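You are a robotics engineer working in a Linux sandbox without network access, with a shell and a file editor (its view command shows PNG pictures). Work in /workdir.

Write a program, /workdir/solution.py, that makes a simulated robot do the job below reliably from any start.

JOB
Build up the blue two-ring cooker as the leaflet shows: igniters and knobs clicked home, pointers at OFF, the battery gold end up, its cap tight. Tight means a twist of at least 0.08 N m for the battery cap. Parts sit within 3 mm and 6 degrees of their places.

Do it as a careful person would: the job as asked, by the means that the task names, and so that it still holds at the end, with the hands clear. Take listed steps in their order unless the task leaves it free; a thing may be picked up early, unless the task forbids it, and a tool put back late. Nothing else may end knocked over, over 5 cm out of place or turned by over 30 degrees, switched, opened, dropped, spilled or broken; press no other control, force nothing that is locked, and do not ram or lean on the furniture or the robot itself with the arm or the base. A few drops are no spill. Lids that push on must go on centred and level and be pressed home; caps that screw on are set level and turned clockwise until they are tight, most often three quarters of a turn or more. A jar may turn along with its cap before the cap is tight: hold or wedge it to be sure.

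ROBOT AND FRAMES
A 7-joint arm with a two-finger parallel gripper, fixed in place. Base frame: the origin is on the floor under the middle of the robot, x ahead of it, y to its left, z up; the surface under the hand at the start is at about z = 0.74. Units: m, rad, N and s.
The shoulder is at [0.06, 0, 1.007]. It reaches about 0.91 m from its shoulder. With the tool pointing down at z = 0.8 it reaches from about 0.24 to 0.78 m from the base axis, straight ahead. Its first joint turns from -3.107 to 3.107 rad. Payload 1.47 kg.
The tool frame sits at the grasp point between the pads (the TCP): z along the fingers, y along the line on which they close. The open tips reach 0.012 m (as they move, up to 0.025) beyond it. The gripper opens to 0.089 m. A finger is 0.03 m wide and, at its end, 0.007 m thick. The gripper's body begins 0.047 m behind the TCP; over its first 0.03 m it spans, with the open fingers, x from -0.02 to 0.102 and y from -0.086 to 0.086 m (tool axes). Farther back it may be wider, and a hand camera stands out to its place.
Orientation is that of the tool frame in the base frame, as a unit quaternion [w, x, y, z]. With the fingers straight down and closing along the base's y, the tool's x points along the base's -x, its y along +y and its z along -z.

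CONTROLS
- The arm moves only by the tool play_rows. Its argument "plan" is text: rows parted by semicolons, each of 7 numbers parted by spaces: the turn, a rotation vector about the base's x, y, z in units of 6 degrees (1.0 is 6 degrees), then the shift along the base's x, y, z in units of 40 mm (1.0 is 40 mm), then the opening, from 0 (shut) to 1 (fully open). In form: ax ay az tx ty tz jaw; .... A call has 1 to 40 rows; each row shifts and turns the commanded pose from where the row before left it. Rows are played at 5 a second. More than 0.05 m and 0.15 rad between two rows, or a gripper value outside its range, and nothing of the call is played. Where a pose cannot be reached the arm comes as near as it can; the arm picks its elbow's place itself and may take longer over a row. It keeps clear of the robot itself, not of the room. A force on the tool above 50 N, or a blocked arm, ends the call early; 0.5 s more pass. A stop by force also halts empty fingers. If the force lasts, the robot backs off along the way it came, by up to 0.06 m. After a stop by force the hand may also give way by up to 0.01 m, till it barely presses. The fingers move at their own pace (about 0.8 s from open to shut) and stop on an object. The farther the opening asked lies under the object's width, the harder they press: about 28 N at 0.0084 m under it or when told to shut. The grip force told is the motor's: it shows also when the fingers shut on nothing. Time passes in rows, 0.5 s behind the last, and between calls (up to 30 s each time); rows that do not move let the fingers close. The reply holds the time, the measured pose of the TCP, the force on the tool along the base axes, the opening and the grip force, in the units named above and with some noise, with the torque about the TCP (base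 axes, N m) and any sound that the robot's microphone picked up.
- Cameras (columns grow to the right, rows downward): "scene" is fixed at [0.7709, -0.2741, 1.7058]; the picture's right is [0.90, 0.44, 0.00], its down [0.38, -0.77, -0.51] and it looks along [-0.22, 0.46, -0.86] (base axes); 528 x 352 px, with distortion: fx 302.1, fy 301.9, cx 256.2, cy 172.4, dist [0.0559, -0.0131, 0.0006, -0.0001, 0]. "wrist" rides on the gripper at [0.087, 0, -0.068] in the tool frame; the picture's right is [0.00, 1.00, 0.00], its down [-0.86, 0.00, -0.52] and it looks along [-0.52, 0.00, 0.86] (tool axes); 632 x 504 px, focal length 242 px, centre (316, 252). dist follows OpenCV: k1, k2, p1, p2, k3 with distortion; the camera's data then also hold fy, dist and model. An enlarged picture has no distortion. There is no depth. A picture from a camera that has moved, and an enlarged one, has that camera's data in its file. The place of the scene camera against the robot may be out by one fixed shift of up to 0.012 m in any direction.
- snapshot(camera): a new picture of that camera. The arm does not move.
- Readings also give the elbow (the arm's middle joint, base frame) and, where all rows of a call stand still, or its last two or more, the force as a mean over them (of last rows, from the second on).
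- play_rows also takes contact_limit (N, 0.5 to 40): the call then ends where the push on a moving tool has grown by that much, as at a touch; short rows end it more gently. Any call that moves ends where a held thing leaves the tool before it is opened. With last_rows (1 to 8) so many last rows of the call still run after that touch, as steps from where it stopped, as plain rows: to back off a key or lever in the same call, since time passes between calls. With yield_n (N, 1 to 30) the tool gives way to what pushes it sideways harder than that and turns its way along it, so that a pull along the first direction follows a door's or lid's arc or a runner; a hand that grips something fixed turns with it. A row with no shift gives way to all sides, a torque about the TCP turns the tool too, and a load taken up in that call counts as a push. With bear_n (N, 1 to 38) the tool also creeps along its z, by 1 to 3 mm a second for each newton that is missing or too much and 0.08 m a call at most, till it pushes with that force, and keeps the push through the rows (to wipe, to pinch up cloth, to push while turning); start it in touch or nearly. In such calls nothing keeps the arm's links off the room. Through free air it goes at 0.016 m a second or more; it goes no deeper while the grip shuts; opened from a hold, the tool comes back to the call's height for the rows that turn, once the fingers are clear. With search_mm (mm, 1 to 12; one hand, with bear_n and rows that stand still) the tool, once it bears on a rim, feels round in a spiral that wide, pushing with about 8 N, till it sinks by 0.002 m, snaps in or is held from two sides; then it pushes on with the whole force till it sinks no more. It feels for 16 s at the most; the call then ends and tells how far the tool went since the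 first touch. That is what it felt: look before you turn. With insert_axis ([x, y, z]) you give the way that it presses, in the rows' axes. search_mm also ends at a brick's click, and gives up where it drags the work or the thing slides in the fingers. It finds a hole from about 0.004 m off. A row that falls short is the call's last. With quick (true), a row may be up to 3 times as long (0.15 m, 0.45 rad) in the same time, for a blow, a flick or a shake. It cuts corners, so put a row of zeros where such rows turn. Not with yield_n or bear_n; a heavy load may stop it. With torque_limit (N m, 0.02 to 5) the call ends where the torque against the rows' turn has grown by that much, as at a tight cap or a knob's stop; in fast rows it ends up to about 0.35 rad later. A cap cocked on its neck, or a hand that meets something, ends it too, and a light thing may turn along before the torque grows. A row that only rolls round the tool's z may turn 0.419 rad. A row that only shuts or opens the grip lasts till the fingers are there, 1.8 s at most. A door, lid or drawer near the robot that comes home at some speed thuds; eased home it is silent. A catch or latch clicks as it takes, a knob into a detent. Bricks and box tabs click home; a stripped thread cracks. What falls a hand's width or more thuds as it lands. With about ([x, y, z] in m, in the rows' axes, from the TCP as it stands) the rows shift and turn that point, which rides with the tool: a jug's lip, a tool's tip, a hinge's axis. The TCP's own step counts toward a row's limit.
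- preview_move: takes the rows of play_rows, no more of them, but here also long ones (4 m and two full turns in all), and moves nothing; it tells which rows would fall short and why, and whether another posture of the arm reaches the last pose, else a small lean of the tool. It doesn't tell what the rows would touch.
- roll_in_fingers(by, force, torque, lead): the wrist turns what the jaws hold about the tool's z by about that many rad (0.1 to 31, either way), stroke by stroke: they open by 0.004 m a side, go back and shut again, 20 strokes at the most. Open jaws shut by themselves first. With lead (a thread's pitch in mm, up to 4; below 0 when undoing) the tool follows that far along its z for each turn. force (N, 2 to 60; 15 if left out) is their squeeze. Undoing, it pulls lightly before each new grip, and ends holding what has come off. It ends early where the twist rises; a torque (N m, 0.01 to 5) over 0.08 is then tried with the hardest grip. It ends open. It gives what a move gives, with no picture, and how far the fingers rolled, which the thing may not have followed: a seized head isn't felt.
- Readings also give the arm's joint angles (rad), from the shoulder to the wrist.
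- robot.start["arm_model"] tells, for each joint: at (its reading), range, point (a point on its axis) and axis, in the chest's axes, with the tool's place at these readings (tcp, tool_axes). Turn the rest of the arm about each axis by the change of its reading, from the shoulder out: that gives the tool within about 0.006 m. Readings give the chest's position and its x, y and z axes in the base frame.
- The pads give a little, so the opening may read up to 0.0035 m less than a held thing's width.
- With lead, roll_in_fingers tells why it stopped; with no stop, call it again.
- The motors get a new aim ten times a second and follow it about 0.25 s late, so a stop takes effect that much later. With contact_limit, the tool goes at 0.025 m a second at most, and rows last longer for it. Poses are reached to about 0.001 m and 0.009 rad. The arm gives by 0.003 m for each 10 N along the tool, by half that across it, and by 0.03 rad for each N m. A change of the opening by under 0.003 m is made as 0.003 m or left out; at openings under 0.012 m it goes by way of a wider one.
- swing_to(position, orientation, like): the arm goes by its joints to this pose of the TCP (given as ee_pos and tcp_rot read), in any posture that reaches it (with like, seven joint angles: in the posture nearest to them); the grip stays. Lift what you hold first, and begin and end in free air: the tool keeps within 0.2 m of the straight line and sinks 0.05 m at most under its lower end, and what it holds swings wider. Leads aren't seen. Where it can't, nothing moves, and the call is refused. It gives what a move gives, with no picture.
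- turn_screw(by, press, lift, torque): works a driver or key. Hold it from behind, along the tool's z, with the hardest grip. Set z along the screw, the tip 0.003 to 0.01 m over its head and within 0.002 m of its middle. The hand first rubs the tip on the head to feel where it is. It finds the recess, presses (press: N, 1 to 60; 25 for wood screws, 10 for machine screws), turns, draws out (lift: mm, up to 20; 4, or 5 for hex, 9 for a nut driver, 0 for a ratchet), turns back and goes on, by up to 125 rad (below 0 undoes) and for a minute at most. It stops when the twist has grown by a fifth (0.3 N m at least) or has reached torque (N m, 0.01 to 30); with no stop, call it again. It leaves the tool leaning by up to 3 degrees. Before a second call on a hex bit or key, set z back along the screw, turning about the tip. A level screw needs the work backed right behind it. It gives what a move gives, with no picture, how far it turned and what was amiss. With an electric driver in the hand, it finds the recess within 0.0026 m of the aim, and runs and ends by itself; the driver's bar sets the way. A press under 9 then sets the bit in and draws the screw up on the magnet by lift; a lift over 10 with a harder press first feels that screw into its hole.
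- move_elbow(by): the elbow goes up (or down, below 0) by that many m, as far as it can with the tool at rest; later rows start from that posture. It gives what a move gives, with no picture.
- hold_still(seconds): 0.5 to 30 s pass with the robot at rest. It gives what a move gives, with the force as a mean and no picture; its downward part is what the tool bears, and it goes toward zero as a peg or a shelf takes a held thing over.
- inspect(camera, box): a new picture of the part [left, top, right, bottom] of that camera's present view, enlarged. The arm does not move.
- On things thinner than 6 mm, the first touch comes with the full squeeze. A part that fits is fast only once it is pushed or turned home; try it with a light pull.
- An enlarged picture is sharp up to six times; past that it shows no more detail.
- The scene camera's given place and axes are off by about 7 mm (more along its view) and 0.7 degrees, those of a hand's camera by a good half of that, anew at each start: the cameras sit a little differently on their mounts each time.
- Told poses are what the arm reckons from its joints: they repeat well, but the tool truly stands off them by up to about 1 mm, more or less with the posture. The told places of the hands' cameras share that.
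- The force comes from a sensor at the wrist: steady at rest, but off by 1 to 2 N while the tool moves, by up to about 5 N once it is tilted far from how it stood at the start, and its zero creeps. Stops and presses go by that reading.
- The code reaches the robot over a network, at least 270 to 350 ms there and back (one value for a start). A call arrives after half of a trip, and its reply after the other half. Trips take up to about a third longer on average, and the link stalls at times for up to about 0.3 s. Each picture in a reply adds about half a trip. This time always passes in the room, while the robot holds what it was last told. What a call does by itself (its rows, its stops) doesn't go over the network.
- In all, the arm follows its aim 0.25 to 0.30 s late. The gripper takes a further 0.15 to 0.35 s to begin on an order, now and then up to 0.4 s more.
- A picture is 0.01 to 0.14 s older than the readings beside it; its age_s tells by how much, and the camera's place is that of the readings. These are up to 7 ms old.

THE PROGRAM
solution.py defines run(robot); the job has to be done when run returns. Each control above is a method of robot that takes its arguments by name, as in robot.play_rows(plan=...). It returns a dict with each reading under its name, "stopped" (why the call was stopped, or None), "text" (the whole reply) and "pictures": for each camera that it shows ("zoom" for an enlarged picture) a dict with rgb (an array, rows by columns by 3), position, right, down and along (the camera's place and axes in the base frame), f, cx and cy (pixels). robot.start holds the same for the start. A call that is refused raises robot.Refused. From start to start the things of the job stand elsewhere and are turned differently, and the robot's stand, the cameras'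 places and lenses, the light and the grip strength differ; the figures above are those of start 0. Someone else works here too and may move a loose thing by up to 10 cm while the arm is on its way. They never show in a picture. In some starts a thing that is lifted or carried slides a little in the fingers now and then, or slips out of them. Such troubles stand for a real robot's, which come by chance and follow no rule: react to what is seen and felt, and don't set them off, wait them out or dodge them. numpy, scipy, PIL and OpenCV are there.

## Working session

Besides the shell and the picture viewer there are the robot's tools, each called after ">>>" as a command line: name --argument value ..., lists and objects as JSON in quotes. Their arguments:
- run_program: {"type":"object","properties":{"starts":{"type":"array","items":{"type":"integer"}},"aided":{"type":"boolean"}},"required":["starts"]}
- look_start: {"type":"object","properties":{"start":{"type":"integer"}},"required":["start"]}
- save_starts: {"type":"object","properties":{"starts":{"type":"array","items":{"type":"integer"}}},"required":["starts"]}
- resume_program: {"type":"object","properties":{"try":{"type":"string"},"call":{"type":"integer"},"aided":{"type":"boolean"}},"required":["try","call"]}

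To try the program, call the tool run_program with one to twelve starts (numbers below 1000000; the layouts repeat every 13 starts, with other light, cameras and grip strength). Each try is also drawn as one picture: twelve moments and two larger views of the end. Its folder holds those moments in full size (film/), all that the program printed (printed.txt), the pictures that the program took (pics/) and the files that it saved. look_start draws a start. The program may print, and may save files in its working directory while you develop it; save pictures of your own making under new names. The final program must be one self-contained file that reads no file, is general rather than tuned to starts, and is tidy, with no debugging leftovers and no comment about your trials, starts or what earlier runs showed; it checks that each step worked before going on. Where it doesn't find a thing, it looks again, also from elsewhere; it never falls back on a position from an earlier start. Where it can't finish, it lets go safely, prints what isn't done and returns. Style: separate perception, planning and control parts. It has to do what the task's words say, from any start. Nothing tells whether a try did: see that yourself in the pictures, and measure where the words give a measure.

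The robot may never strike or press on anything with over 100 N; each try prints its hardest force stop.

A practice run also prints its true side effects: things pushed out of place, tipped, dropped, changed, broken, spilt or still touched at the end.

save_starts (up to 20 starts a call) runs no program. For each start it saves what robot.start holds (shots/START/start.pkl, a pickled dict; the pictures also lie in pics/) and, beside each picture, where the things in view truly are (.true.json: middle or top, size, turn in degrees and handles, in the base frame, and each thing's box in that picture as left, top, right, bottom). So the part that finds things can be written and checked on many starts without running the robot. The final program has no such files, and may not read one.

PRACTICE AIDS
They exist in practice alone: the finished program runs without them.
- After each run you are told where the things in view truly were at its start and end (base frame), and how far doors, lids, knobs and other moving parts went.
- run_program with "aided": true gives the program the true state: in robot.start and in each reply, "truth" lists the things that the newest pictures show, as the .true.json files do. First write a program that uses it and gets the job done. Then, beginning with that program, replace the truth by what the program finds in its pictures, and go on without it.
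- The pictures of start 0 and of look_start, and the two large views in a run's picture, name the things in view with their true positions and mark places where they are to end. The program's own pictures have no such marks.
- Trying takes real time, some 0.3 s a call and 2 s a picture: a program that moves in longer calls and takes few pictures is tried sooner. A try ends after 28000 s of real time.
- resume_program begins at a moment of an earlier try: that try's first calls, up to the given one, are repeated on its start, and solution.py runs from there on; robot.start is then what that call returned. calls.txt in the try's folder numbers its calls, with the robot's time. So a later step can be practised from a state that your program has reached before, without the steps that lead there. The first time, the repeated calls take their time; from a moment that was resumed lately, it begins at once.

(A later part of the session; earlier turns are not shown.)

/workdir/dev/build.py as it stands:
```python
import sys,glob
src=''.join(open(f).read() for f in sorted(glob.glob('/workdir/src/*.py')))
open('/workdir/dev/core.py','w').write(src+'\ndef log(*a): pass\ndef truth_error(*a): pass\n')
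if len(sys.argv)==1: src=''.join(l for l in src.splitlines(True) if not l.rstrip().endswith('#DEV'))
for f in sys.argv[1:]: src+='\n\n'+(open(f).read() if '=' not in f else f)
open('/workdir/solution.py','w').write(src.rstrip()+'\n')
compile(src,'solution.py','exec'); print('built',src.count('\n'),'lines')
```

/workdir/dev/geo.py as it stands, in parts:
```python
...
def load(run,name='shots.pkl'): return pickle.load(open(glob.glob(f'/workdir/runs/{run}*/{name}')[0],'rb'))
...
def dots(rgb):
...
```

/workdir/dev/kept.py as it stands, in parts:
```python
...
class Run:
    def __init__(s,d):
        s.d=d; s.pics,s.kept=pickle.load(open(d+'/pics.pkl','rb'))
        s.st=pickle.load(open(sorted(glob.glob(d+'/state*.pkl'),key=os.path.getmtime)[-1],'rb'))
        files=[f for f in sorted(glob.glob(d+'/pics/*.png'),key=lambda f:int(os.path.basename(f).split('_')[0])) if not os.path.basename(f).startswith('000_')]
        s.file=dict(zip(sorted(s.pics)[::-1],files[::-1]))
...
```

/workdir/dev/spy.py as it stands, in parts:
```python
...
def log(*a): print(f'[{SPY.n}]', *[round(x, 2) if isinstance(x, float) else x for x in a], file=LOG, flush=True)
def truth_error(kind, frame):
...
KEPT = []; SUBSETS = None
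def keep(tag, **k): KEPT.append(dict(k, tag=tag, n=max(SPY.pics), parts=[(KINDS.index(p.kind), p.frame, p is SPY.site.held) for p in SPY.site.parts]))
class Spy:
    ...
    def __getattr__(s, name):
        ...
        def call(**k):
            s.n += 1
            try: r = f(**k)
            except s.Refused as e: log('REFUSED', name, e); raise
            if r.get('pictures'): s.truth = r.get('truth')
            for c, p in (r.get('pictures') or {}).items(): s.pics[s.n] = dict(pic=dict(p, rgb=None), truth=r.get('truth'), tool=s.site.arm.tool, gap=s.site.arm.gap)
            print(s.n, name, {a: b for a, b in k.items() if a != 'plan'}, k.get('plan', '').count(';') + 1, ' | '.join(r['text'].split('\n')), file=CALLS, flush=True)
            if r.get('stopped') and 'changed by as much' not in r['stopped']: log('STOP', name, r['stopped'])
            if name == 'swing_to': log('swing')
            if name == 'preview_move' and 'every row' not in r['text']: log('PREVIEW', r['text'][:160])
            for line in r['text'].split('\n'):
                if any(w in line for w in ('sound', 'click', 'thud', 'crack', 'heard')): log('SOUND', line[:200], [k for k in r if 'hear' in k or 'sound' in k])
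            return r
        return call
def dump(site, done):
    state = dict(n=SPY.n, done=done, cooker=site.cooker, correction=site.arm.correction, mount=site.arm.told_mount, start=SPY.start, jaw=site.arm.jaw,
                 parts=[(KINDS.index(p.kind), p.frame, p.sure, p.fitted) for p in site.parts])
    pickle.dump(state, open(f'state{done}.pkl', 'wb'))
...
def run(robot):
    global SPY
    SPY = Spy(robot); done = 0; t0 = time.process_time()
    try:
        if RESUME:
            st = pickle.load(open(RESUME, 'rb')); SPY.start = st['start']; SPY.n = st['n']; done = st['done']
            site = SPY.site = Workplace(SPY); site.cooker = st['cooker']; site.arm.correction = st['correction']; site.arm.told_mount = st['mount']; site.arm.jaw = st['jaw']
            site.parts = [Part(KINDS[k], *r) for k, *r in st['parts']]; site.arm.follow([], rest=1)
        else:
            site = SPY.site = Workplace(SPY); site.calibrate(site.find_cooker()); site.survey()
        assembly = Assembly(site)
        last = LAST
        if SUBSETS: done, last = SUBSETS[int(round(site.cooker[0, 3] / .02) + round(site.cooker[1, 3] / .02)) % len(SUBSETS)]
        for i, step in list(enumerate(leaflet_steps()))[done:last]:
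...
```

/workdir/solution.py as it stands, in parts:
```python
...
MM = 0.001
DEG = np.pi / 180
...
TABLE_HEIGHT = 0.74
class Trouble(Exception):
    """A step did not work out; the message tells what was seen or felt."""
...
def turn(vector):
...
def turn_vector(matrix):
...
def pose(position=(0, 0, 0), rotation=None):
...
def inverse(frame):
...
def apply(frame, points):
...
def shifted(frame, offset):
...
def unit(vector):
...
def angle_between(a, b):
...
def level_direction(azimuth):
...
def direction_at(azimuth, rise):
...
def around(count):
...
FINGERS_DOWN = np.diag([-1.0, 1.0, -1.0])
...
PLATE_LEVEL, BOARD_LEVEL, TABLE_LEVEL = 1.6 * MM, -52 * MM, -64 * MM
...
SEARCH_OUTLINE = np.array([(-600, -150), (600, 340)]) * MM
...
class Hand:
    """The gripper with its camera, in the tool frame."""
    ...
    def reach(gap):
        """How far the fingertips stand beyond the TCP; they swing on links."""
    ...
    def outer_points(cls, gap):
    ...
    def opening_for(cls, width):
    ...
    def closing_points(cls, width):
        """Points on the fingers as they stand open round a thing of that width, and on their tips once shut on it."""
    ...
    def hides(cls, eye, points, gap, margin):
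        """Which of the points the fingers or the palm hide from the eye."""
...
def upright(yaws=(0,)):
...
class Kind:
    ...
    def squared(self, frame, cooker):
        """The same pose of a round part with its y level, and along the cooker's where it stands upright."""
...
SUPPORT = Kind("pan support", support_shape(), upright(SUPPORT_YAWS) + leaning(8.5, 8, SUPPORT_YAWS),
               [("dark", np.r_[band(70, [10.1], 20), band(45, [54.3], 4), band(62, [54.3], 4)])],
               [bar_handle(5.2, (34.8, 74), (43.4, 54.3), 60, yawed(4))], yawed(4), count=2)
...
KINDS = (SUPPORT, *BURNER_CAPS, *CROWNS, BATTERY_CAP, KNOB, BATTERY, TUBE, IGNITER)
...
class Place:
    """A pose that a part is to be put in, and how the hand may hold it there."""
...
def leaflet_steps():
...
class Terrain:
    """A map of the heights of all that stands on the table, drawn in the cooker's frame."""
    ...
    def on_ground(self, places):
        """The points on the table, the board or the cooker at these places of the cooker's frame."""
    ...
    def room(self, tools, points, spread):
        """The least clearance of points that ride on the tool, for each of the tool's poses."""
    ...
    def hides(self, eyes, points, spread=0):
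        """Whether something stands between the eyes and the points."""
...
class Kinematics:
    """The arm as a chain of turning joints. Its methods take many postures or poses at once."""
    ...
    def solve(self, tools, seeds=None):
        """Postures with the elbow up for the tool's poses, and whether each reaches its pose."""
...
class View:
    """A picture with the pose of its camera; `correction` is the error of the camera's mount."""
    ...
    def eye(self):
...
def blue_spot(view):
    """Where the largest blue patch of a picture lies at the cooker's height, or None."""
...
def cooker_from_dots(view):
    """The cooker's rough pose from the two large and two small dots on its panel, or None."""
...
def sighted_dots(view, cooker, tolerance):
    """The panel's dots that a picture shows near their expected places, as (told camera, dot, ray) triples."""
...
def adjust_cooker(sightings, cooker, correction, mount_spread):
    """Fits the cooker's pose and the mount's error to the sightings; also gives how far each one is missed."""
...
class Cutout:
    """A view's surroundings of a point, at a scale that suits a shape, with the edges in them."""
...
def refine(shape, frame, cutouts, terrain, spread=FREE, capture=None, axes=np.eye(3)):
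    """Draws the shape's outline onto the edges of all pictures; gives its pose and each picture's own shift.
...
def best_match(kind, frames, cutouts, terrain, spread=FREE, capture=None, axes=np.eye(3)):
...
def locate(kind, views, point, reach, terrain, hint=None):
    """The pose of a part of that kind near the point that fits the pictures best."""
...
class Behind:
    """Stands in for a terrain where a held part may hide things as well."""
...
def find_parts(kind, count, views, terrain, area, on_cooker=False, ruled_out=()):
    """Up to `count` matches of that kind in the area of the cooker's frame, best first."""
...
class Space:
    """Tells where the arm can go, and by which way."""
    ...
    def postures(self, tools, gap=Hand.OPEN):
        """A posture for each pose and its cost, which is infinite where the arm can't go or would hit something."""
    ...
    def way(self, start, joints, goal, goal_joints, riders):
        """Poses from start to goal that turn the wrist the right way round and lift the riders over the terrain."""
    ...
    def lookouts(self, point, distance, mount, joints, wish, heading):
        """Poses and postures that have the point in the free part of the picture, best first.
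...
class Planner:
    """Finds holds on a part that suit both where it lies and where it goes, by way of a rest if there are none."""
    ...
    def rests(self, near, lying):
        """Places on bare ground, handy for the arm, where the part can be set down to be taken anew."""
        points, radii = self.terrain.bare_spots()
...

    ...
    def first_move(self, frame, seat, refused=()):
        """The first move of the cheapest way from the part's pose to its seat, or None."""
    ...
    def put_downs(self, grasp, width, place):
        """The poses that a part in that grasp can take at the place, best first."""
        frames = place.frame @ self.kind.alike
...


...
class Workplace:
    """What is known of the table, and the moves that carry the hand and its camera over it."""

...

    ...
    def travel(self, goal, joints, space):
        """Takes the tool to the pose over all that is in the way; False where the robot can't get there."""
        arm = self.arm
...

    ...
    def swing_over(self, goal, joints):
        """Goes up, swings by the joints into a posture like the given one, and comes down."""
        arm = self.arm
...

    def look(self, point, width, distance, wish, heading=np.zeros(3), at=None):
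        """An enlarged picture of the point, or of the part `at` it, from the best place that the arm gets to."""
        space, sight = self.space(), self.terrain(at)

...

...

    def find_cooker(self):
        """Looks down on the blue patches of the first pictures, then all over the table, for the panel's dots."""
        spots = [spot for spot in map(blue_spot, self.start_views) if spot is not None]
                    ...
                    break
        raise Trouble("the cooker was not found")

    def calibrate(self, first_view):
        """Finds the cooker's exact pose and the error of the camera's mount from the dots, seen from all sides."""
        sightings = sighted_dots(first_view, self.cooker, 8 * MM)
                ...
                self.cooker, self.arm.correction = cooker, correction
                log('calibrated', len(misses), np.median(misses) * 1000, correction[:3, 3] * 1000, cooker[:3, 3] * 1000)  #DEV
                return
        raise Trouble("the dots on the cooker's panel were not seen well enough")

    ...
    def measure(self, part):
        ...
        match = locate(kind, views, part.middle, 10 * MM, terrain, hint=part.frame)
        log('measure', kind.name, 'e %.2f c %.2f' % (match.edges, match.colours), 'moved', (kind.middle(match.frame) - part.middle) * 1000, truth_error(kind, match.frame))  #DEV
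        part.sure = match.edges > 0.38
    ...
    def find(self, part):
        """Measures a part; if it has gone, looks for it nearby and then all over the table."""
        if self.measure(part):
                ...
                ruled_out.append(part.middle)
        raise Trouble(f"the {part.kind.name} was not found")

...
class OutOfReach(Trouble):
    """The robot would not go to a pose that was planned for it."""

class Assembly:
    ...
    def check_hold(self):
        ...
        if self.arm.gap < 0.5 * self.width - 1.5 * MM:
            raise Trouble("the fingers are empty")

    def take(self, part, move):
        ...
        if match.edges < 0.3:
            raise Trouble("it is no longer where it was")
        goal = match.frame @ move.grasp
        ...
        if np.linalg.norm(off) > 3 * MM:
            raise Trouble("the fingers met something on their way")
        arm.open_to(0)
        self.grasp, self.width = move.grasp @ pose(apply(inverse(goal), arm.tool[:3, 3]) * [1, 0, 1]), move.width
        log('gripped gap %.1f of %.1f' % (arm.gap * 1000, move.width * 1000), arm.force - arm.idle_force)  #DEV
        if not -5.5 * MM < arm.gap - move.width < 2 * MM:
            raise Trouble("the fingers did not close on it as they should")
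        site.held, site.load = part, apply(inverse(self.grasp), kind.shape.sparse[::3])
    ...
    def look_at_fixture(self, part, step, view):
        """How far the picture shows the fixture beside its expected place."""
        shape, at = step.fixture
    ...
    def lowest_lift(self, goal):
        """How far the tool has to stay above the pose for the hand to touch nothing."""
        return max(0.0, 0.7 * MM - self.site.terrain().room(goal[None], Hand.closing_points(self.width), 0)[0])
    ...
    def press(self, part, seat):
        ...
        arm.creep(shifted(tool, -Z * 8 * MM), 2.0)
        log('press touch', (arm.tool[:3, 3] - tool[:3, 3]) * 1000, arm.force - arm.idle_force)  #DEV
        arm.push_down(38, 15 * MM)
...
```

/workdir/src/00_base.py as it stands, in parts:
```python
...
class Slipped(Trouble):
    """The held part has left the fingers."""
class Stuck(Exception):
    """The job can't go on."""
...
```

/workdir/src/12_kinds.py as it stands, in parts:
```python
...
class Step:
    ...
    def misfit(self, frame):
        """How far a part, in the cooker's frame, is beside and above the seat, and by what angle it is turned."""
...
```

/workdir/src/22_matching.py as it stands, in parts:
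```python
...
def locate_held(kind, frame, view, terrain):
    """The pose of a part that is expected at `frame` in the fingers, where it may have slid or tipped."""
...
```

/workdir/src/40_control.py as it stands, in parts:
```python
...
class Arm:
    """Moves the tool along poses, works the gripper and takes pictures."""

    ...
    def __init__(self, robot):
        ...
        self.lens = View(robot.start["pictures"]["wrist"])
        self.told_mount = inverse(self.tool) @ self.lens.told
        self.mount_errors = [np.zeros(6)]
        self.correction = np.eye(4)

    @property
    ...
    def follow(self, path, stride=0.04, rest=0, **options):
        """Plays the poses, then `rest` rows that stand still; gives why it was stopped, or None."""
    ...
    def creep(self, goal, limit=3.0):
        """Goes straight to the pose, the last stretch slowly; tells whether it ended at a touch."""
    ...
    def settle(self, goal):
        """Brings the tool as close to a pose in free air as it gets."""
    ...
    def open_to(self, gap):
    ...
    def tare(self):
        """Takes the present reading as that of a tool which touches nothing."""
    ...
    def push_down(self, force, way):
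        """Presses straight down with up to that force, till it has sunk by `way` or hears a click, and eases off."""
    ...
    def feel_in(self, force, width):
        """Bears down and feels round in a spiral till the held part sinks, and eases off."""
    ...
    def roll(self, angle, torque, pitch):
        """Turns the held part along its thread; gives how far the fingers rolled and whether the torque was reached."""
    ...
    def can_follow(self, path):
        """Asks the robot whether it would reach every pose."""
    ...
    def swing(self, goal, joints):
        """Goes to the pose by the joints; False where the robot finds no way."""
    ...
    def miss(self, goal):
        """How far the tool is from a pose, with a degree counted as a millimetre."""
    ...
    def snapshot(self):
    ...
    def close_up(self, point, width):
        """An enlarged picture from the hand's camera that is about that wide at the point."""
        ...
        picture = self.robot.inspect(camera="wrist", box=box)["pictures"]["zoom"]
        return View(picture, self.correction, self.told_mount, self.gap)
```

```bash
cd /workdir; python3 - <<'EOF'
def sub(f, a, b):
    s=open(f).read(); assert s.count(a)==1, (f,a); open(f,'w').write(s.replace(a,b))
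f='src/40_control.py'
sub(f,'''        self.told_mount = inverse(self.tool) @ self.lens.told
        self.mount_errors = [np.zeros(6)]
        self.correction = np.eye(4)
''','''        self.told_mounts = [inverse(self.tool) @ self.lens.told]
        self.correction = np.eye(4)

    @property
    def told_mount(self):
        """The camera's place on the tool as the readings tell it, averaged over all pictures."""
        mounts = np.array(self.told_mounts)
        return pose(np.median(mounts[:, :3, 3], axis=0), Rotation.from_matrix(mounts[:, :3, :3]).mean().as_matrix())
''')
sub(f,'''        return View(picture, self.correction, self.told_mount, self.gap)
''','''        view = View(picture, self.correction, self.told_mount, self.gap)
        self.told_mounts.append(inverse(self.tool) @ view.told)
        return view
''')
f='dev/spy.py'
sub(f,"site.arm.told_mount = st['mount']","site.arm.told_mounts = [st['mount']] * 30")
EOF
cat > src/50_workplace.py <<'EOF'
# ======================================================================================
# Control: carrying the camera about, and keeping track of what it has seen
# ======================================================================================

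@dataclass(eq=False)
class Part:
    """A part and its last known pose; `sure` once close pictures have borne that out."""

    kind: Kind
    frame: np.ndarray
    missing: bool = False
    sure: bool = False

    @property
    def middle(self):
        return self.kind.middle(self.frame)


class Workplace:
    """What is known of the table, and the moves that carry the hand and its camera over it."""

    SAFE_HEIGHT = 1.0
    CALIBRATION_VIEWS = (((0, -10), -90, 50, 0.21, 90), ((0, -10), 180, 55, 0.25, 180), ((0, -10), 0, 55, 0.25, 0),
                         ((-109, -10), -90, 75, 0.15, -90), ((60, -10), 90, 75, 0.15, 90))
    SURVEY_SPOTS = ((-420, 190), (-270, 170), (-420, -30), (-260, -40), (-90, -70), (90, -70), (260, -40), (420, -30),
                    (270, 170), (420, 190))

    def __init__(self, robot):
        self.arm = Arm(robot)
        self.kinematics = Kinematics(robot.start)
        self.start_views = [View(robot.start["pictures"][camera]) for camera in ("wrist", "scene")]
        self.cooker = None
        self.parts = []
        self.held = None
        self.load = np.zeros((0, 3))

    def terrain(self, without=None):
        present = [part for part in self.parts if not part.missing and part not in (without, self.held)]
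        return Terrain(self.cooker, [(part.kind.shape, part.frame) for part in present])

    def space(self, without=None):
        return Space(self.kinematics, self.terrain(without))

    def cooker_direction(self, azimuth, rise=0):
        return self.cooker[:3, :3] @ direction_at(azimuth * DEG, rise * DEG)

    def travel(self, goal, joints, space):
        """Takes the tool to the pose over all that is in the way; False where the robot can't get there."""
        arm = self.arm
        riders = np.vstack([Hand.outer_points(round(arm.gap, 3)), self.load])
        path = space.way(arm.tool, arm.joints, goal, joints, riders)
        if arm.can_follow(path):
            arm.follow(path, rest=1)
        if arm.miss(goal) > 8 * MM or abs(arm.joints - joints).max() > 1.0:
            return self.swing_over(goal, joints)
        return True

    def go_to(self, goal):
        space = self.space()
        return self.travel(goal, space.postures(goal[None])[0][0], space)

    def swing_over(self, goal, joints):
        """Goes up, swings by the joints into a posture like the given one, and comes down."""
        arm = self.arm
        for height in (self.SAFE_HEIGHT, self.SAFE_HEIGHT - 0.07):
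            above = shifted(goal, Z * max(0, height - goal[2, 3]))
            (above_joints,), (reached,) = self.kinematics.solve(above[None], joints)
            if reached:
                arm.rise(max(0, height - arm.tool[2, 3]), arm.ROW_SHIFT)
                if arm.swing(above, above_joints) and arm.can_follow([goal]):
                    arm.follow([goal], rest=1)
                    return arm.miss(goal) < 8 * MM
        return False

    def stand_clear(self):
        self.arm.rise(max(0, self.SAFE_HEIGHT - self.arm.tool[2, 3]), self.arm.ROW_SHIFT / 2)
        self.arm.open_to(Hand.OPEN)

    def look(self, point, width, distance, wish, heading=np.zeros(3), at=None):
        """An enlarged picture of the point, or of the part `at` it, from the best place that the arm gets to."""
        space, sight = self.space(), self.terrain(at)

        def costs(directions):
            return wish(directions) + 3.0 * sight.hides(point + distance * directions, point + 2 * MM * Z, 2)

        for goal, joints in space.lookouts(point, distance, self.arm.mount, self.arm.joints, costs, heading)[:4]:
            self.arm.jaw = 1.0
            if self.travel(goal, joints, space):
                return self.arm.close_up(point, width)
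        return None

    def wide_views(self, aims):
        """Pictures of the surroundings of points, each taken as nearly as may be from a given direction."""
        views = [self.look(point, 0.38, 0.28, lambda directions: 2 * angle_between(directions, wanted))
                 for point, wanted in aims]
        return [view for view in views if view is not None]

    def survey_views(self, spots, rise=78, swerve=0):
        return self.wide_views([(apply(self.cooker, [x * MM, y * MM, BOARD_LEVEL]),
                                 self.cooker_direction(np.degrees(np.arctan2(y - 90, x / 2)) + swerve, rise))
                                for x, y in spots])

    def close_ups(self, part, earlier=()):
        """Two pictures of a part from different sides, and from other sides than the earlier ones."""
        size, views = part.kind.shape.size, []

        def wish(directions):
            apart = [(weight, angle_between(directions, view.eye - part.middle))
                     for weight, taken in ((2, views), (1, earlier)) for view in taken]
            return (abs(angle_between(directions, Z) - 30 * DEG)
                    + sum(weight * np.maximum(0, 55 * DEG - angle) for weight, angle in apart))

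        for _ in range(2):
            view = self.look(part.middle, 1.3 * size + 35 * MM, 0.15 + 0.4 * size, wish, at=part)
            if view is not None:
                views.append(view)
        return views

    def find_cooker(self):
        """Looks down on the blue patches of the first pictures, then all over the table, for the panel's dots."""
        spots = [spot for spot in map(blue_spot, self.start_views) if spot is not None]
        spots += [0.5 * level_direction(azimuth) + Z * (TABLE_HEIGHT - TABLE_LEVEL)
                  for azimuth in (0, 0.7, -0.7, 1.4, -1.4)]
        for spot in spots:
            for _ in range(2):
                outward = unit((spot - self.kinematics.shoulder) * [1, 1, 0])
                rotation = turn(Z * np.arctan2(-outward[1], -outward[0])) @ FINGERS_DOWN
                goal = pose(spot + 0.22 * Z - 0.07 * outward, rotation)
                if not self.swing_over(goal, self.kinematics.solve(goal[None])[0][0]):
                    break
                view = self.arm.close_up(spot, 0.4)
                self.cooker = cooker_from_dots(view)
                if self.cooker is not None:
                    return view
                spot = blue_spot(self.arm.snapshot())
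                if spot is None:
                    break
        raise Stuck("the cooker was not found")

    def calibrate(self, first_view):
        """Finds the cooker's exact pose and the error of the camera's mount from the dots, seen from all sides."""
        sightings = sighted_dots(first_view, self.cooker, 8 * MM)
        for attempt in range(3):
            for (x, y), azimuth, rise, distance, heading in self.CALIBRATION_VIEWS:
                wanted = self.cooker_direction(azimuth + 35 * attempt, rise)
                view = self.look(apply(self.cooker, [x * MM, y * MM, 0]), 1.35 * distance, distance,
                                 lambda directions: 2 * angle_between(directions, wanted),
                                 0.5 * self.cooker_direction(heading))
                if view is not None:
                    sightings += sighted_dots(view, self.cooker, 12 * MM)
            cooker, correction, misses = adjust_cooker(sightings, self.cooker, np.eye(4), 5 * MM)
            if np.sum(misses < MM) >= (30, 24, 17)[attempt]:
                self.cooker, self.arm.correction = cooker, correction
                log('calibrated', len(misses), np.median(misses) * 1000, correction[:3, 3] * 1000, cooker[:3, 3] * 1000)  #DEV
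                return
        raise Stuck("the dots on the cooker's panel were not seen well enough")

    def survey(self):
        """Notes where each part seems to be, from left to right."""
        views = self.survey_views(self.SURVEY_SPOTS)
        for kind in KINDS:
            matches = find_parts(kind, kind.count, views, self.terrain(), SEARCH_OUTLINE)[:kind.count]
            matches.sort(key=lambda match: match.frame[:3, 3] @ self.cooker[:3, 0])
            self.parts += [Part(kind, match.frame) for match in matches]
            self.parts += [Part(kind, self.cooker, missing=True) for _ in range(kind.count - len(matches))]

    def measure(self, part, seat=None, looks=1):
        """Takes a close look at a part, which may be in or near that seat, and corrects its pose; False if it is gone."""
        kind, terrain, earlier = part.kind, self.terrain(part), []
        near_seat = seat is not None and np.linalg.norm(kind.middle(seat) - part.middle) < 25 * MM
        part.missing = part.sure = False
        for _ in range(looks):
            views = self.close_ups(part, earlier)
            if not views:
                break
            match = locate(kind, views, part.middle, 10 * MM, terrain, [part.frame] + [seat] * near_seat)
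            log('measure', kind.name, 'e %.2f c %.2f' % (match.edges, match.colours), 'moved', (kind.middle(match.frame) - part.middle) * 1000, truth_error(kind, match.frame))  #DEV
            keep('measure', kind=KINDS.index(kind), frame=part.frame, found=match.frame, seat=seat)  #DEV
            if match.convincing:
                part.frame, part.sure = kind.squared(match.frame, self.cooker), True
                return True
            earlier += views
        part.missing = True
        return False

    def find(self, part, seat):
        """Measures a part; if it has gone, looks for it nearby and then all over the table."""
        if not part.missing and self.measure(part, seat, looks=2):
            return
        place, ruled_out = apply(inverse(self.cooker), part.middle)[:2], []
        point = self.terrain().on_ground(place[None])[0]
        views = self.wide_views([(point, self.cooker_direction(azimuth, 72)) for azimuth in (-90, 30, 150)])
        if self.search(part, seat, views, np.clip([place - 0.15, place + 0.15], *SEARCH_OUTLINE), ruled_out):
            return
        for rise, swerve in ((78, 0), (62, 50), (62, -50)):
            views = self.survey_views([*self.SURVEY_SPOTS, (0, 140)], rise, swerve)
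            if self.search(part, seat, views, SEARCH_OUTLINE, ruled_out):
                return
            for other in self.parts:
                if not other.sure and not other.missing:
                    self.measure(other)
        raise Stuck(f"the {part.kind.name} was not found")

    def search(self, part, seat, views, area, ruled_out):
        """Takes a close look at the likeliest places of a missing part in the pictures; whether it is at one of them."""
        matches = find_parts(part.kind, 1, views, self.terrain(), area, True, ruled_out)
        log('search', part.kind.name, ['%.2f/%.2f' % (m.edges, m.colours) for m in matches[:5]], truth_error(part.kind, matches[0].frame) if matches else '')  #DEV
        keep('search', kind=KINDS.index(part.kind), area=area, count=len(views))  #DEV
        for match in matches[:3]:
            if match.edges > 0.25 and match.colours > 0.1:
                part.frame = match.frame
                if self.measure(part, seat):
                    return True
                ruled_out.append(part.middle)
        return False


EOF
cat > src/55_handling.py <<'EOF'
# ======================================================================================
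# Control: taking, placing and fastening parts
# ======================================================================================

class OutOfReach(Trouble):
    """The robot would not go to a pose that was planned for it."""


class Handler:
    """What the hand does with a part. Each move is checked by a picture or by touch, and raises Trouble if it fails."""

    HOVER = 28 * MM
    CAP_TORQUE, CAP_PITCH, LEAST_CAP_TURN = 0.14, 2 * MM, 4.5

    def __init__(self, site):
        self.site, self.arm = site, site.arm
        self.grasp, self.width, self.origin = None, 0.0, None

    def held_frame(self):
        return self.arm.tool @ inverse(self.grasp)

    def check_hold(self):
        if self.arm.gap < 0.5 * self.width - 1.5 * MM:
            raise Slipped("the fingers are empty")

    def take(self, part, move, unscrew=False):
        site, arm, kind = self.site, self.arm, part.kind
        goal = part.frame @ move.grasp
        self.width, arm.jaw = move.width, Hand.opening_for(move.width) / Hand.OPEN
        if not site.go_to(goal @ pose(-Z * Planner.HOVER)) or not arm.can_follow([goal]):
            raise OutOfReach("the arm does not get there")
        view = arm.close_up(part.middle, 1.3 * kind.shape.size + 25 * MM)
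        match = best_match(kind, [part.frame], [Cutout(view, part.middle, 6 * MM, kind.shape)], site.terrain(part),
                           np.r_[1.5 * MM, 1.5 * MM, 0.2 * MM, [0.01] * 3])
        log('hover', 'e %.2f' % match.edges, 'shift', (kind.middle(match.frame) - part.middle) * 1000, truth_error(kind, match.frame))  #DEV
        if match.edges < 0.3:
            raise Trouble("it is no longer where it was")
        goal = match.frame @ move.grasp
        arm.tare()
        arm.creep(goal)
        off = apply(inverse(goal), arm.tool[:3, 3])
        log('at grasp', off * 1000, arm.push)  #DEV
        if np.linalg.norm(off) > 3 * MM:
            arm.follow([goal @ pose(-Z * Planner.HOVER)], 8 * MM)
            raise OutOfReach("the fingers met something on their way")
        arm.open_to(0)
        log('gripped gap %.1f of %.1f' % (arm.gap * 1000, move.width * 1000), arm.push)  #DEV
        if not -5.5 * MM < arm.gap - move.width < 2.5 * MM:
            raise Trouble("the fingers did not close on it as they should")
        if unscrew:
            arm.roll(-16, 3 * self.CAP_TORQUE, self.CAP_PITCH)
            arm.open_to(0)
        self.grasp, self.origin = move.grasp @ pose(off * [1, 0, 1]), Place(match.frame, 3 * MM)
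        site.held, site.load = part, apply(inverse(self.grasp), kind.shape.sparse[::3])
        arm.rise(25 * MM, 6 * MM)
        self.check_hold()

    def hover_over(self, place, height):
        """Carries the held part to above the place; gives the pose that it is to take there."""
        site, arm = self.site, self.arm
        for frame in Planner(site.space(), site.held.kind).put_downs(self.grasp, self.width, place)[:4]:
            goal = frame @ self.grasp
            arrived = site.go_to(shifted(goal, Z * height))
            self.check_hold()
            if arrived and arm.can_follow([goal]):
                return frame
        raise OutOfReach("its place can't be reached with that hold")

    def look_at_hold(self, view):
        """Corrects the grasp by a picture of the part in the fingers; False if the picture does not bear that out."""
        kind, frame = self.site.held.kind, view.tool @ inverse(self.grasp)
        match = locate_held(kind, frame, view, self.site.terrain())
        log('hold', 'e %.2f' % match.edges, 'shift', (kind.middle(match.frame) - kind.middle(frame)) @ view.tool[:3, :3] * 1000, 'turn', turn_vector(match.frame[:3, :3] @ frame[:3, :3].T) @ view.tool[:3, :3] / DEG, truth_error(kind, match.frame))  #DEV
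        keep('hold', kind=KINDS.index(kind), frame=frame, found=match.frame, grasp=self.grasp, width=self.width)  #DEV
        if match.edges > 0.33:
            self.grasp = inverse(match.frame) @ view.tool
        return match.edges > 0.33

    def look_at_fixture(self, step, view):
        """How far the picture shows the fixture beside its expected place."""
        shape, at = step.fixture
        frame = self.site.cooker @ pose(at)
        sight = Behind(self.site.terrain(), step.kind.shape, view.tool @ inverse(self.grasp))
        cutout = Cutout(view, apply(frame, shape.middle), 6 * MM, shape)
        found, _ = refine(shape, frame, [cutout], sight, np.r_[0.7 * MM, 0.7 * MM, 0.05 * MM, [1e-4] * 3], 1.2 * MM)
        log('fixture', (found[:3, 3] - frame[:3, 3]) @ self.site.cooker[:3, :3] * 1000)  #DEV
        return found[:3, 3] - frame[:3, 3]

    def lowest_lift(self, goal):
        """How far the tool has to stay above the pose for the hand to touch nothing."""
        return max(0.0, 0.7 * MM - self.site.terrain().room(goal[None], Hand.closing_points(self.width), 0)[0])

    def set_down(self, place):
        arm, kind = self.arm, self.site.held.kind
        frame = self.hover_over(place, self.HOVER)
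        self.look_at_hold(arm.close_up(kind.middle(self.held_frame()), 1.3 * kind.shape.size + 25 * MM))
        goal = frame @ self.grasp
        arm.follow([shifted(goal, Z * (arm.tool[2, 3] - goal[2, 3]))], 5 * MM)
        arm.tare()
        arm.creep(shifted(goal, Z * (self.lowest_lift(goal) or -1.5 * MM)), 2.0)
        log('set down', (self.held_frame()[:3, 3] - frame[:3, 3]) * 1000, arm.push)  #DEV
        self.let_go()

    def insert(self, step, seat):
        """Brings the held part into its seat, as far as it goes without being fastened."""
        arm = self.arm
        frame = self.hover_over(seat, step.depth + self.HOVER)
        for _ in range(3):
            middle = (step.kind.middle(self.held_frame()) + frame[:3, 3] + Z * step.depth) / 2
            view = arm.close_up(middle, 1.3 * step.kind.shape.size + 55 * MM)
            if not self.look_at_hold(view):
                raise Trouble("it does not sit in the fingers as it should")
            goal = shifted(frame, self.look_at_fixture(step, view)) @ self.grasp
            if self.lower_into(step, goal):
                return
            arm.rise(goal[2, 3] + step.depth + self.HOVER - arm.tool[2, 3], 5 * MM)
            self.check_hold()
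        raise Trouble("it does not go in")

    def lower_into(self, step, goal):
        """Lowers the tool to the pose, feeling for the way where the part catches; whether the part has entered."""
        arm = self.arm
        entry = shifted(goal, Z * (step.depth + 4 * MM))
        arm.follow([shifted(goal, Z * (arm.tool[2, 3] - goal[2, 3]))], 5 * MM)
        arm.follow([entry], 5 * MM, rest=2, contact_limit=4)
        arm.settle(entry)
        arm.tare()
        lift = self.lowest_lift(goal)
        end = goal[2, 3] + max(lift, step.proud)
        arm.creep(shifted(goal, Z * (lift or -1.5 * MM)), 4.0)
        log('lowered', (arm.tool[:3, 3] - goal[:3, 3]) * 1000, 'lift %.1f' % (lift * 1000), arm.push)  #DEV
        if arm.tool[2, 3] > end + 1.2 * MM and step.kind is not SUPPORT:
            arm.feel_in(10, 3 * MM)
            log('felt in', (arm.tool[:3, 3] - goal[:3, 3]) * 1000, arm.push)  #DEV
        self.check_hold()
        return arm.tool[2, 3] < max(end + 2 * MM, goal[2, 3] + step.depth - 3 * MM)

    def screw_tight(self):
        """Turns the cap on its neck till it is tight; False if it never gets so, or binds too early."""
        self.note_release()
        turned = 0.0
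        for _ in range(3):
            angle, tight = self.arm.roll(8, self.CAP_TORQUE, self.CAP_PITCH)
            turned += angle
            if tight:
                return turned > self.LEAST_CAP_TURN
        return False

    def press(self, part, seat):
        """Pushes a part home with the shut fingertips; whether it clicked."""
        site, arm, clicks = self.site, self.arm, self.arm.clicks
        top = np.r_[seat.frame[:2, 3], part.frame[2, 3] + part.kind.shape.height]
        tools = np.array([pose(top + Z * Hand.reach(0), rotation @ FINGERS_DOWN) for rotation in upright(around(12))])
        space = site.space(part)
        joints, costs = space.postures(tools, 0)
        costs += 0.06 * abs(joints - arm.joints).sum(1) + 10 * (space.terrain.room(tools, Hand.outer_points(0), 2) < 8 * MM)
        tool = tools[np.argmin(costs)]
        arm.jaw = 0.0
        if not site.go_to(shifted(tool, Z * 25 * MM)):
            raise Trouble("the arm does not get over it")
        arm.settle(shifted(tool, Z * 10 * MM))
        arm.tare()
        touched = arm.creep(shifted(tool, -Z * 7 * MM), 2.0)
        log('press touch', touched, (arm.tool[:3, 3] - tool[:3, 3]) * 1000, arm.push)  #DEV
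        if touched:
            arm.push_down(40, arm.tool[2, 3] - seat.frame[2, 3] - part.kind.shape.height - Hand.reach(0) + 7 * MM)
        log('pressed', (arm.tool[:3, 3] - tool[:3, 3]) * 1000, arm.push, arm.clicks - clicks)  #DEV
        arm.rise(35 * MM)
        return arm.clicks > clicks

    def note_release(self):
        site = self.site
        if site.held is not None:
            site.held.frame, site.held.sure = self.held_frame(), False
        site.held, site.load = None, np.zeros((0, 3))

    def let_go(self):
        self.note_release()
        self.arm.open_to(max(self.arm.gap, Hand.opening_for(self.width)))
        self.arm.rise(45 * MM)

    def empty_hand(self, trouble):
        """Ends a move that has failed. A part that is still held goes back to where it was taken from."""
        part = self.site.held
        if part is not None and not isinstance(trouble, Slipped):
            try:
                return self.set_down(self.origin)
            except Slipped:
                pass
            except Trouble:
                self.arm.creep(shifted(self.arm.tool, -Z * 0.2))
        elif part is not None:
            part.missing = True
        self.let_go()


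EOF
cat > src/60_job.py <<'EOF'
# ======================================================================================
# The job
# ======================================================================================

class Assembly:
    """Works through the leaflet. A step counts as done once pictures show its part fastened in its seat."""

    ROUNDS = 16
    SEAT_OFFSET, SEAT_ANGLE = 2.6 * MM, 4.5 * DEG

    def __init__(self, site):
        self.site, self.hand = site, Handler(site)
        self.steps = leaflet_steps()
        self.parts = {}
        self.done, self.fastened = set(), set()
        self.rounds = dict.fromkeys(self.steps, 0)
        self.refused = {step: [] for step in self.steps}

    @property
    def pending(self):
        return [step for step in self.steps if step not in self.done]

    def build(self):
        self.work_off()
        self.doubt(self.site.cooker[:3, 3], np.inf)
        self.work_off()

    def work_off(self):
        while self.pending:
            step = self.pending[0]
            checkpoint(self, step)  #DEV
            self.rounds[step] += 1
            if self.rounds[step] > self.ROUNDS:
                raise Stuck(f"the {step.name} could not be fitted")
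            try:
                self.advance(step)
            except Trouble as trouble:
                print(f"{step.name}: {trouble}")
                if self.site.held is not None:
                    self.doubt(self.site.arm.tool[:3, 3], 0.15)
                self.hand.empty_hand(trouble)

    def doubt(self, point, distance):
        """Has the loose parts in sight near a point looked at once more."""
        hidden = {step.covers for step in self.done}
        self.done -= {step for step in self.done - hidden - self.fastened
                      if np.linalg.norm((self.parts[step].middle - point)[:2]) < distance}

    def part_for(self, step):
        if step not in self.parts:
            free = [part for part in self.site.parts if part.kind is step.kind and part not in self.parts.values()]
            self.parts[step] = min(free, key=lambda part: part.missing)
        return self.parts[step]

    def advance(self, step):
        """Looks at the step's part, and does what comes next: moves it, presses it home or ticks it off."""
        site, part = self.site, self.part_for(step)
        seat = replace(step.seat, frame=site.cooker @ step.seat.frame)
        site.find(part, seat.frame)
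        beside, above, angle = step.misfit(inverse(site.cooker) @ part.frame)
        if beside < 0.02: log('misfit %.1f %.1f %.1f' % (beside * 1000, above * 1000, angle / DEG), (inverse(site.cooker) @ part.frame - step.seat.frame)[:3, 3] * 1000)  #DEV
        entered = beside < self.SEAT_OFFSET and above < step.depth - 2 * MM and angle < 2 * self.SEAT_ANGLE
        seated = beside < self.SEAT_OFFSET and abs(above) < self.SEAT_OFFSET and angle < self.SEAT_ANGLE
        if seated and (step in self.fastened or not step.fastening):
            self.done.add(step)
        elif entered and step.fastening == "click":
            if self.hand.press(part, seat):
                self.fastened.add(step)
        else:
            self.fastened.discard(step)
            self.bring(step, part, seat, unscrew=step.fastening == "thread" and beside < 2 * self.SEAT_OFFSET)

    def bring(self, step, part, seat, unscrew):
        """Takes the part to its seat, or to a rest on the way there."""
        hand, refused = self.hand, self.refused[step]
        move = Planner(self.site.space(part), part.kind).first_move(part.frame, seat, refused)
        if move is None:
            refused.clear()
            raise Trouble("no way to take it was found")
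        log('move', 'seat' if move.place is seat else 'rest', 'cost %.1f w %.0f tilt %.0f' % (move.cost, move.width * 1000, angle_between((part.frame @ move.grasp)[:3, 2], -Z) / DEG))  #DEV
        tool, clicks = part.frame @ move.grasp, hand.arm.clicks
        try:
            hand.take(part, move, unscrew)
            if move.place is not seat:
                return hand.set_down(move.place)
            hand.insert(step, seat)
        except OutOfReach:
            refused.append(tool)
            raise
        if hand.screw_tight() if step.fastening == "thread" else step.fastening and hand.arm.clicks > clicks:
            self.fastened.add(step)
        hand.let_go()


def run(robot):
    site = Workplace(robot)
    assembly = Assembly(site)
    try:
        site.calibrate(site.find_cooker())
        site.survey()
        assembly.build()
        print("The cooker is built up.")
    except (Stuck, Trouble, robot.Refused) as reason:
        print(f"Stopped: {reason}. Not done: {', '.join(step.name for step in assembly.pending)}.")
        if site.held is not None:
            assembly.hand.empty_hand(reason)
    site.stand_clear()
EOF
python3 - <<'EOF'
s=open('/workdir/dev/spy.py').read()
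s=s[:s.index('def dump(site')]+'''LASTSTEP = None
def checkpoint(job, step):
    global LASTSTEP
    site, ix = job.site, job.steps.index
    if step is not LASTSTEP: log('=====', ix(step), step.name, 'clock', site.arm.reply['clock'])
    LASTSTEP = step
    state = dict(n=SPY.n, cooker=site.cooker, correction=site.arm.correction, mount=site.arm.told_mount, start=SPY.start if not STATES else None, jaw=site.arm.jaw,
                 parts=[(KINDS.index(p.kind), p.frame, p.missing, p.sure) for p in site.parts], done=[ix(s) for s in job.done], fastened=[ix(s) for s in job.fastened],
                 assigned={ix(s): site.parts.index(p) for s, p in job.parts.items()}, step=ix(step))
    STATES.append(state); pickle.dump(STATES, open('states.pkl', 'wb')); pickle.dump((SPY.pics, KEPT), open('pics.pkl', 'wb'))
    if ix(step) >= LAST: raise Stuck('dev stop')
STATES = []
def print(*a, _p=print, **k):
    _p(*a, **k)
    if 'file' not in k: log('PRINT', *a)
def run(robot):
    global SPY
    SPY = Spy(robot); t0 = time.process_time()
    try:
        if RESUME:
            sts = pickle.load(open(f'/workdir/runs/{RESUME[0]}/states.pkl', 'rb')); st = [s for s in sts if s['n'] == RESUME[1]][0]; SPY.start = sts[0]['start']; SPY.n = st['n']
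            site = SPY.site = Workplace(SPY); site.cooker = st['cooker']; site.arm.correction = st['correction']; site.arm.told_mounts = [st['mount']] * 30; site.arm.jaw = st['jaw']
            site.parts = [Part(KINDS[k], *r) for k, *r in st['parts']]; site.arm.follow([], rest=1)
            job = Assembly(site); job.done = {job.steps[i] for i in st['done']}; job.fastened = {job.steps[i] for i in st['fastened']}
            job.parts = {job.steps[i]: site.parts[j] for i, j in st['assigned'].items()}
        else:
            site = SPY.site = Workplace(SPY); job = Assembly(site); site.calibrate(site.find_cooker()); site.survey()
        job.build(); print('BUILT')
    except Exception:
        log(traceback.format_exc()); print(traceback.format_exc()[-150:])
    site.stand_clear()
    log('cpu', time.process_time() - t0); pickle.dump((SPY.pics, KEPT), open('pics.pkl', 'wb'))
'''
s=s.replace("parts=[(KINDS.index(p.kind), p.frame, p is SPY.site.held) for p in SPY.site.parts]","parts=[(KINDS.index(p.kind), p.frame, p is SPY.site.held or p.missing) for p in SPY.site.parts]")
s=s.replace("            for line in r['text'].split('\\n'):\n                if any(w in line for w in ('sound', 'click', 'thud', 'crack', 'heard')): log('SOUND', line[:200], [k for k in r if 'hear' in k or 'sound' in k])\n","            if r.get('heard'): log('SOUND', str(r['heard'])[:120])\n")
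open('/workdir/dev/spy.py','w').write(s)
s=open('/workdir/dev/build.py').read()
s=s.replace("def truth_error(*a): pass\\n","def truth_error(*a): pass\\ndef keep(*a,**k): pass\\ndef checkpoint(*a): pass\\n")
open('/workdir/dev/build.py','w').write(s)
s=open('/workdir/dev/kept.py').read()
s=s.replace("s.st=pickle.load(open(sorted(glob.glob(d+'/state*.pkl'),key=os.path.getmtime)[-1],'rb'))","s.st=pickle.load(open(sorted(glob.glob(d+'/state*.pkl'),key=os.path.getmtime)[-1],'rb'))\n        if isinstance(s.st,list): s.states=s.st; s.st=s.st[-1]")
open('/workdir/dev/kept.py','w').write(s)
EOF
grep -n "SOUND" dev/spy.py | cut -c1-120; python3 dev/build.py dev/spy.py; python3 -m pyflakes solution.py 2>&1 | head; grep -h -m2 SOUND runs/012_start5/log.txt
```

```text
29:            if r.get('heard'): log('SOUND', str(r['heard'])[:120])
built 2135 lines
python3.13: No module named pyflakes
[251] SOUND heard: snap ['heard']
[308] SOUND heard: snap ['heard']
```

```bash
cd /workdir; python3 - <<'EOF'
s=open('src/50_workplace.py').read()
s=s.replace("if np.sum(misses < MM) >= (30, 24, 17)[attempt]:","if np.sum(misses < MM) >= 25:").replace("        for attempt in range(3):\n            for (x, y)","        for attempt in range(4):\n            for (x, y)")
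open('src/50_workplace.py','w').write(s)
EOF
cat > dev/lint.py <<'EOF'
import ast,builtins,re,sys
src=open('/workdir/solution.py').read(); t=ast.parse(src)
defined=set(dir(builtins))
for n in ast.walk(t):
    if isinstance(n,(ast.FunctionDef,ast.ClassDef)): defined.add(n.name)
    elif isinstance(n,ast.Name) and isinstance(n.ctx,ast.Store): defined.add(n.id)
    elif isinstance(n,ast.arg): defined.add(n.arg)
    elif isinstance(n,ast.alias): defined.add((n.asname or n.name).split('.')[0])
    elif isinstance(n,ast.ExceptHandler) and n.name: defined.add(n.name)
print('undefined',{n.id for n in ast.walk(t) if isinstance(n,ast.Name) and n.id not in defined})
names=[n.name for n in ast.walk(t) if isinstance(n,(ast.FunctionDef,ast.ClassDef))]+[n.id for n in ast.walk(t) if isinstance(n,ast.Name) and isinstance(n.ctx,ast.Store)]+[n.attr for n in ast.walk(t) if isinstance(n,ast.Attribute) and isinstance(n.ctx,ast.Store)]
print('unused',{n for n in names if len(re.findall(r'\b'+n+r'\b',src))==1})
print('long',[i+1 for i,l in enumerate(src.split('\n')) if len(l)>122][:20])
EOF
python3 dev/build.py; python3 dev/lint.py; python3 dev/build.py dev/spy.py
```

```text
built 2047 lines
undefined set()
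unused {'run'}
long [1297, 1905]
built 2135 lines
```

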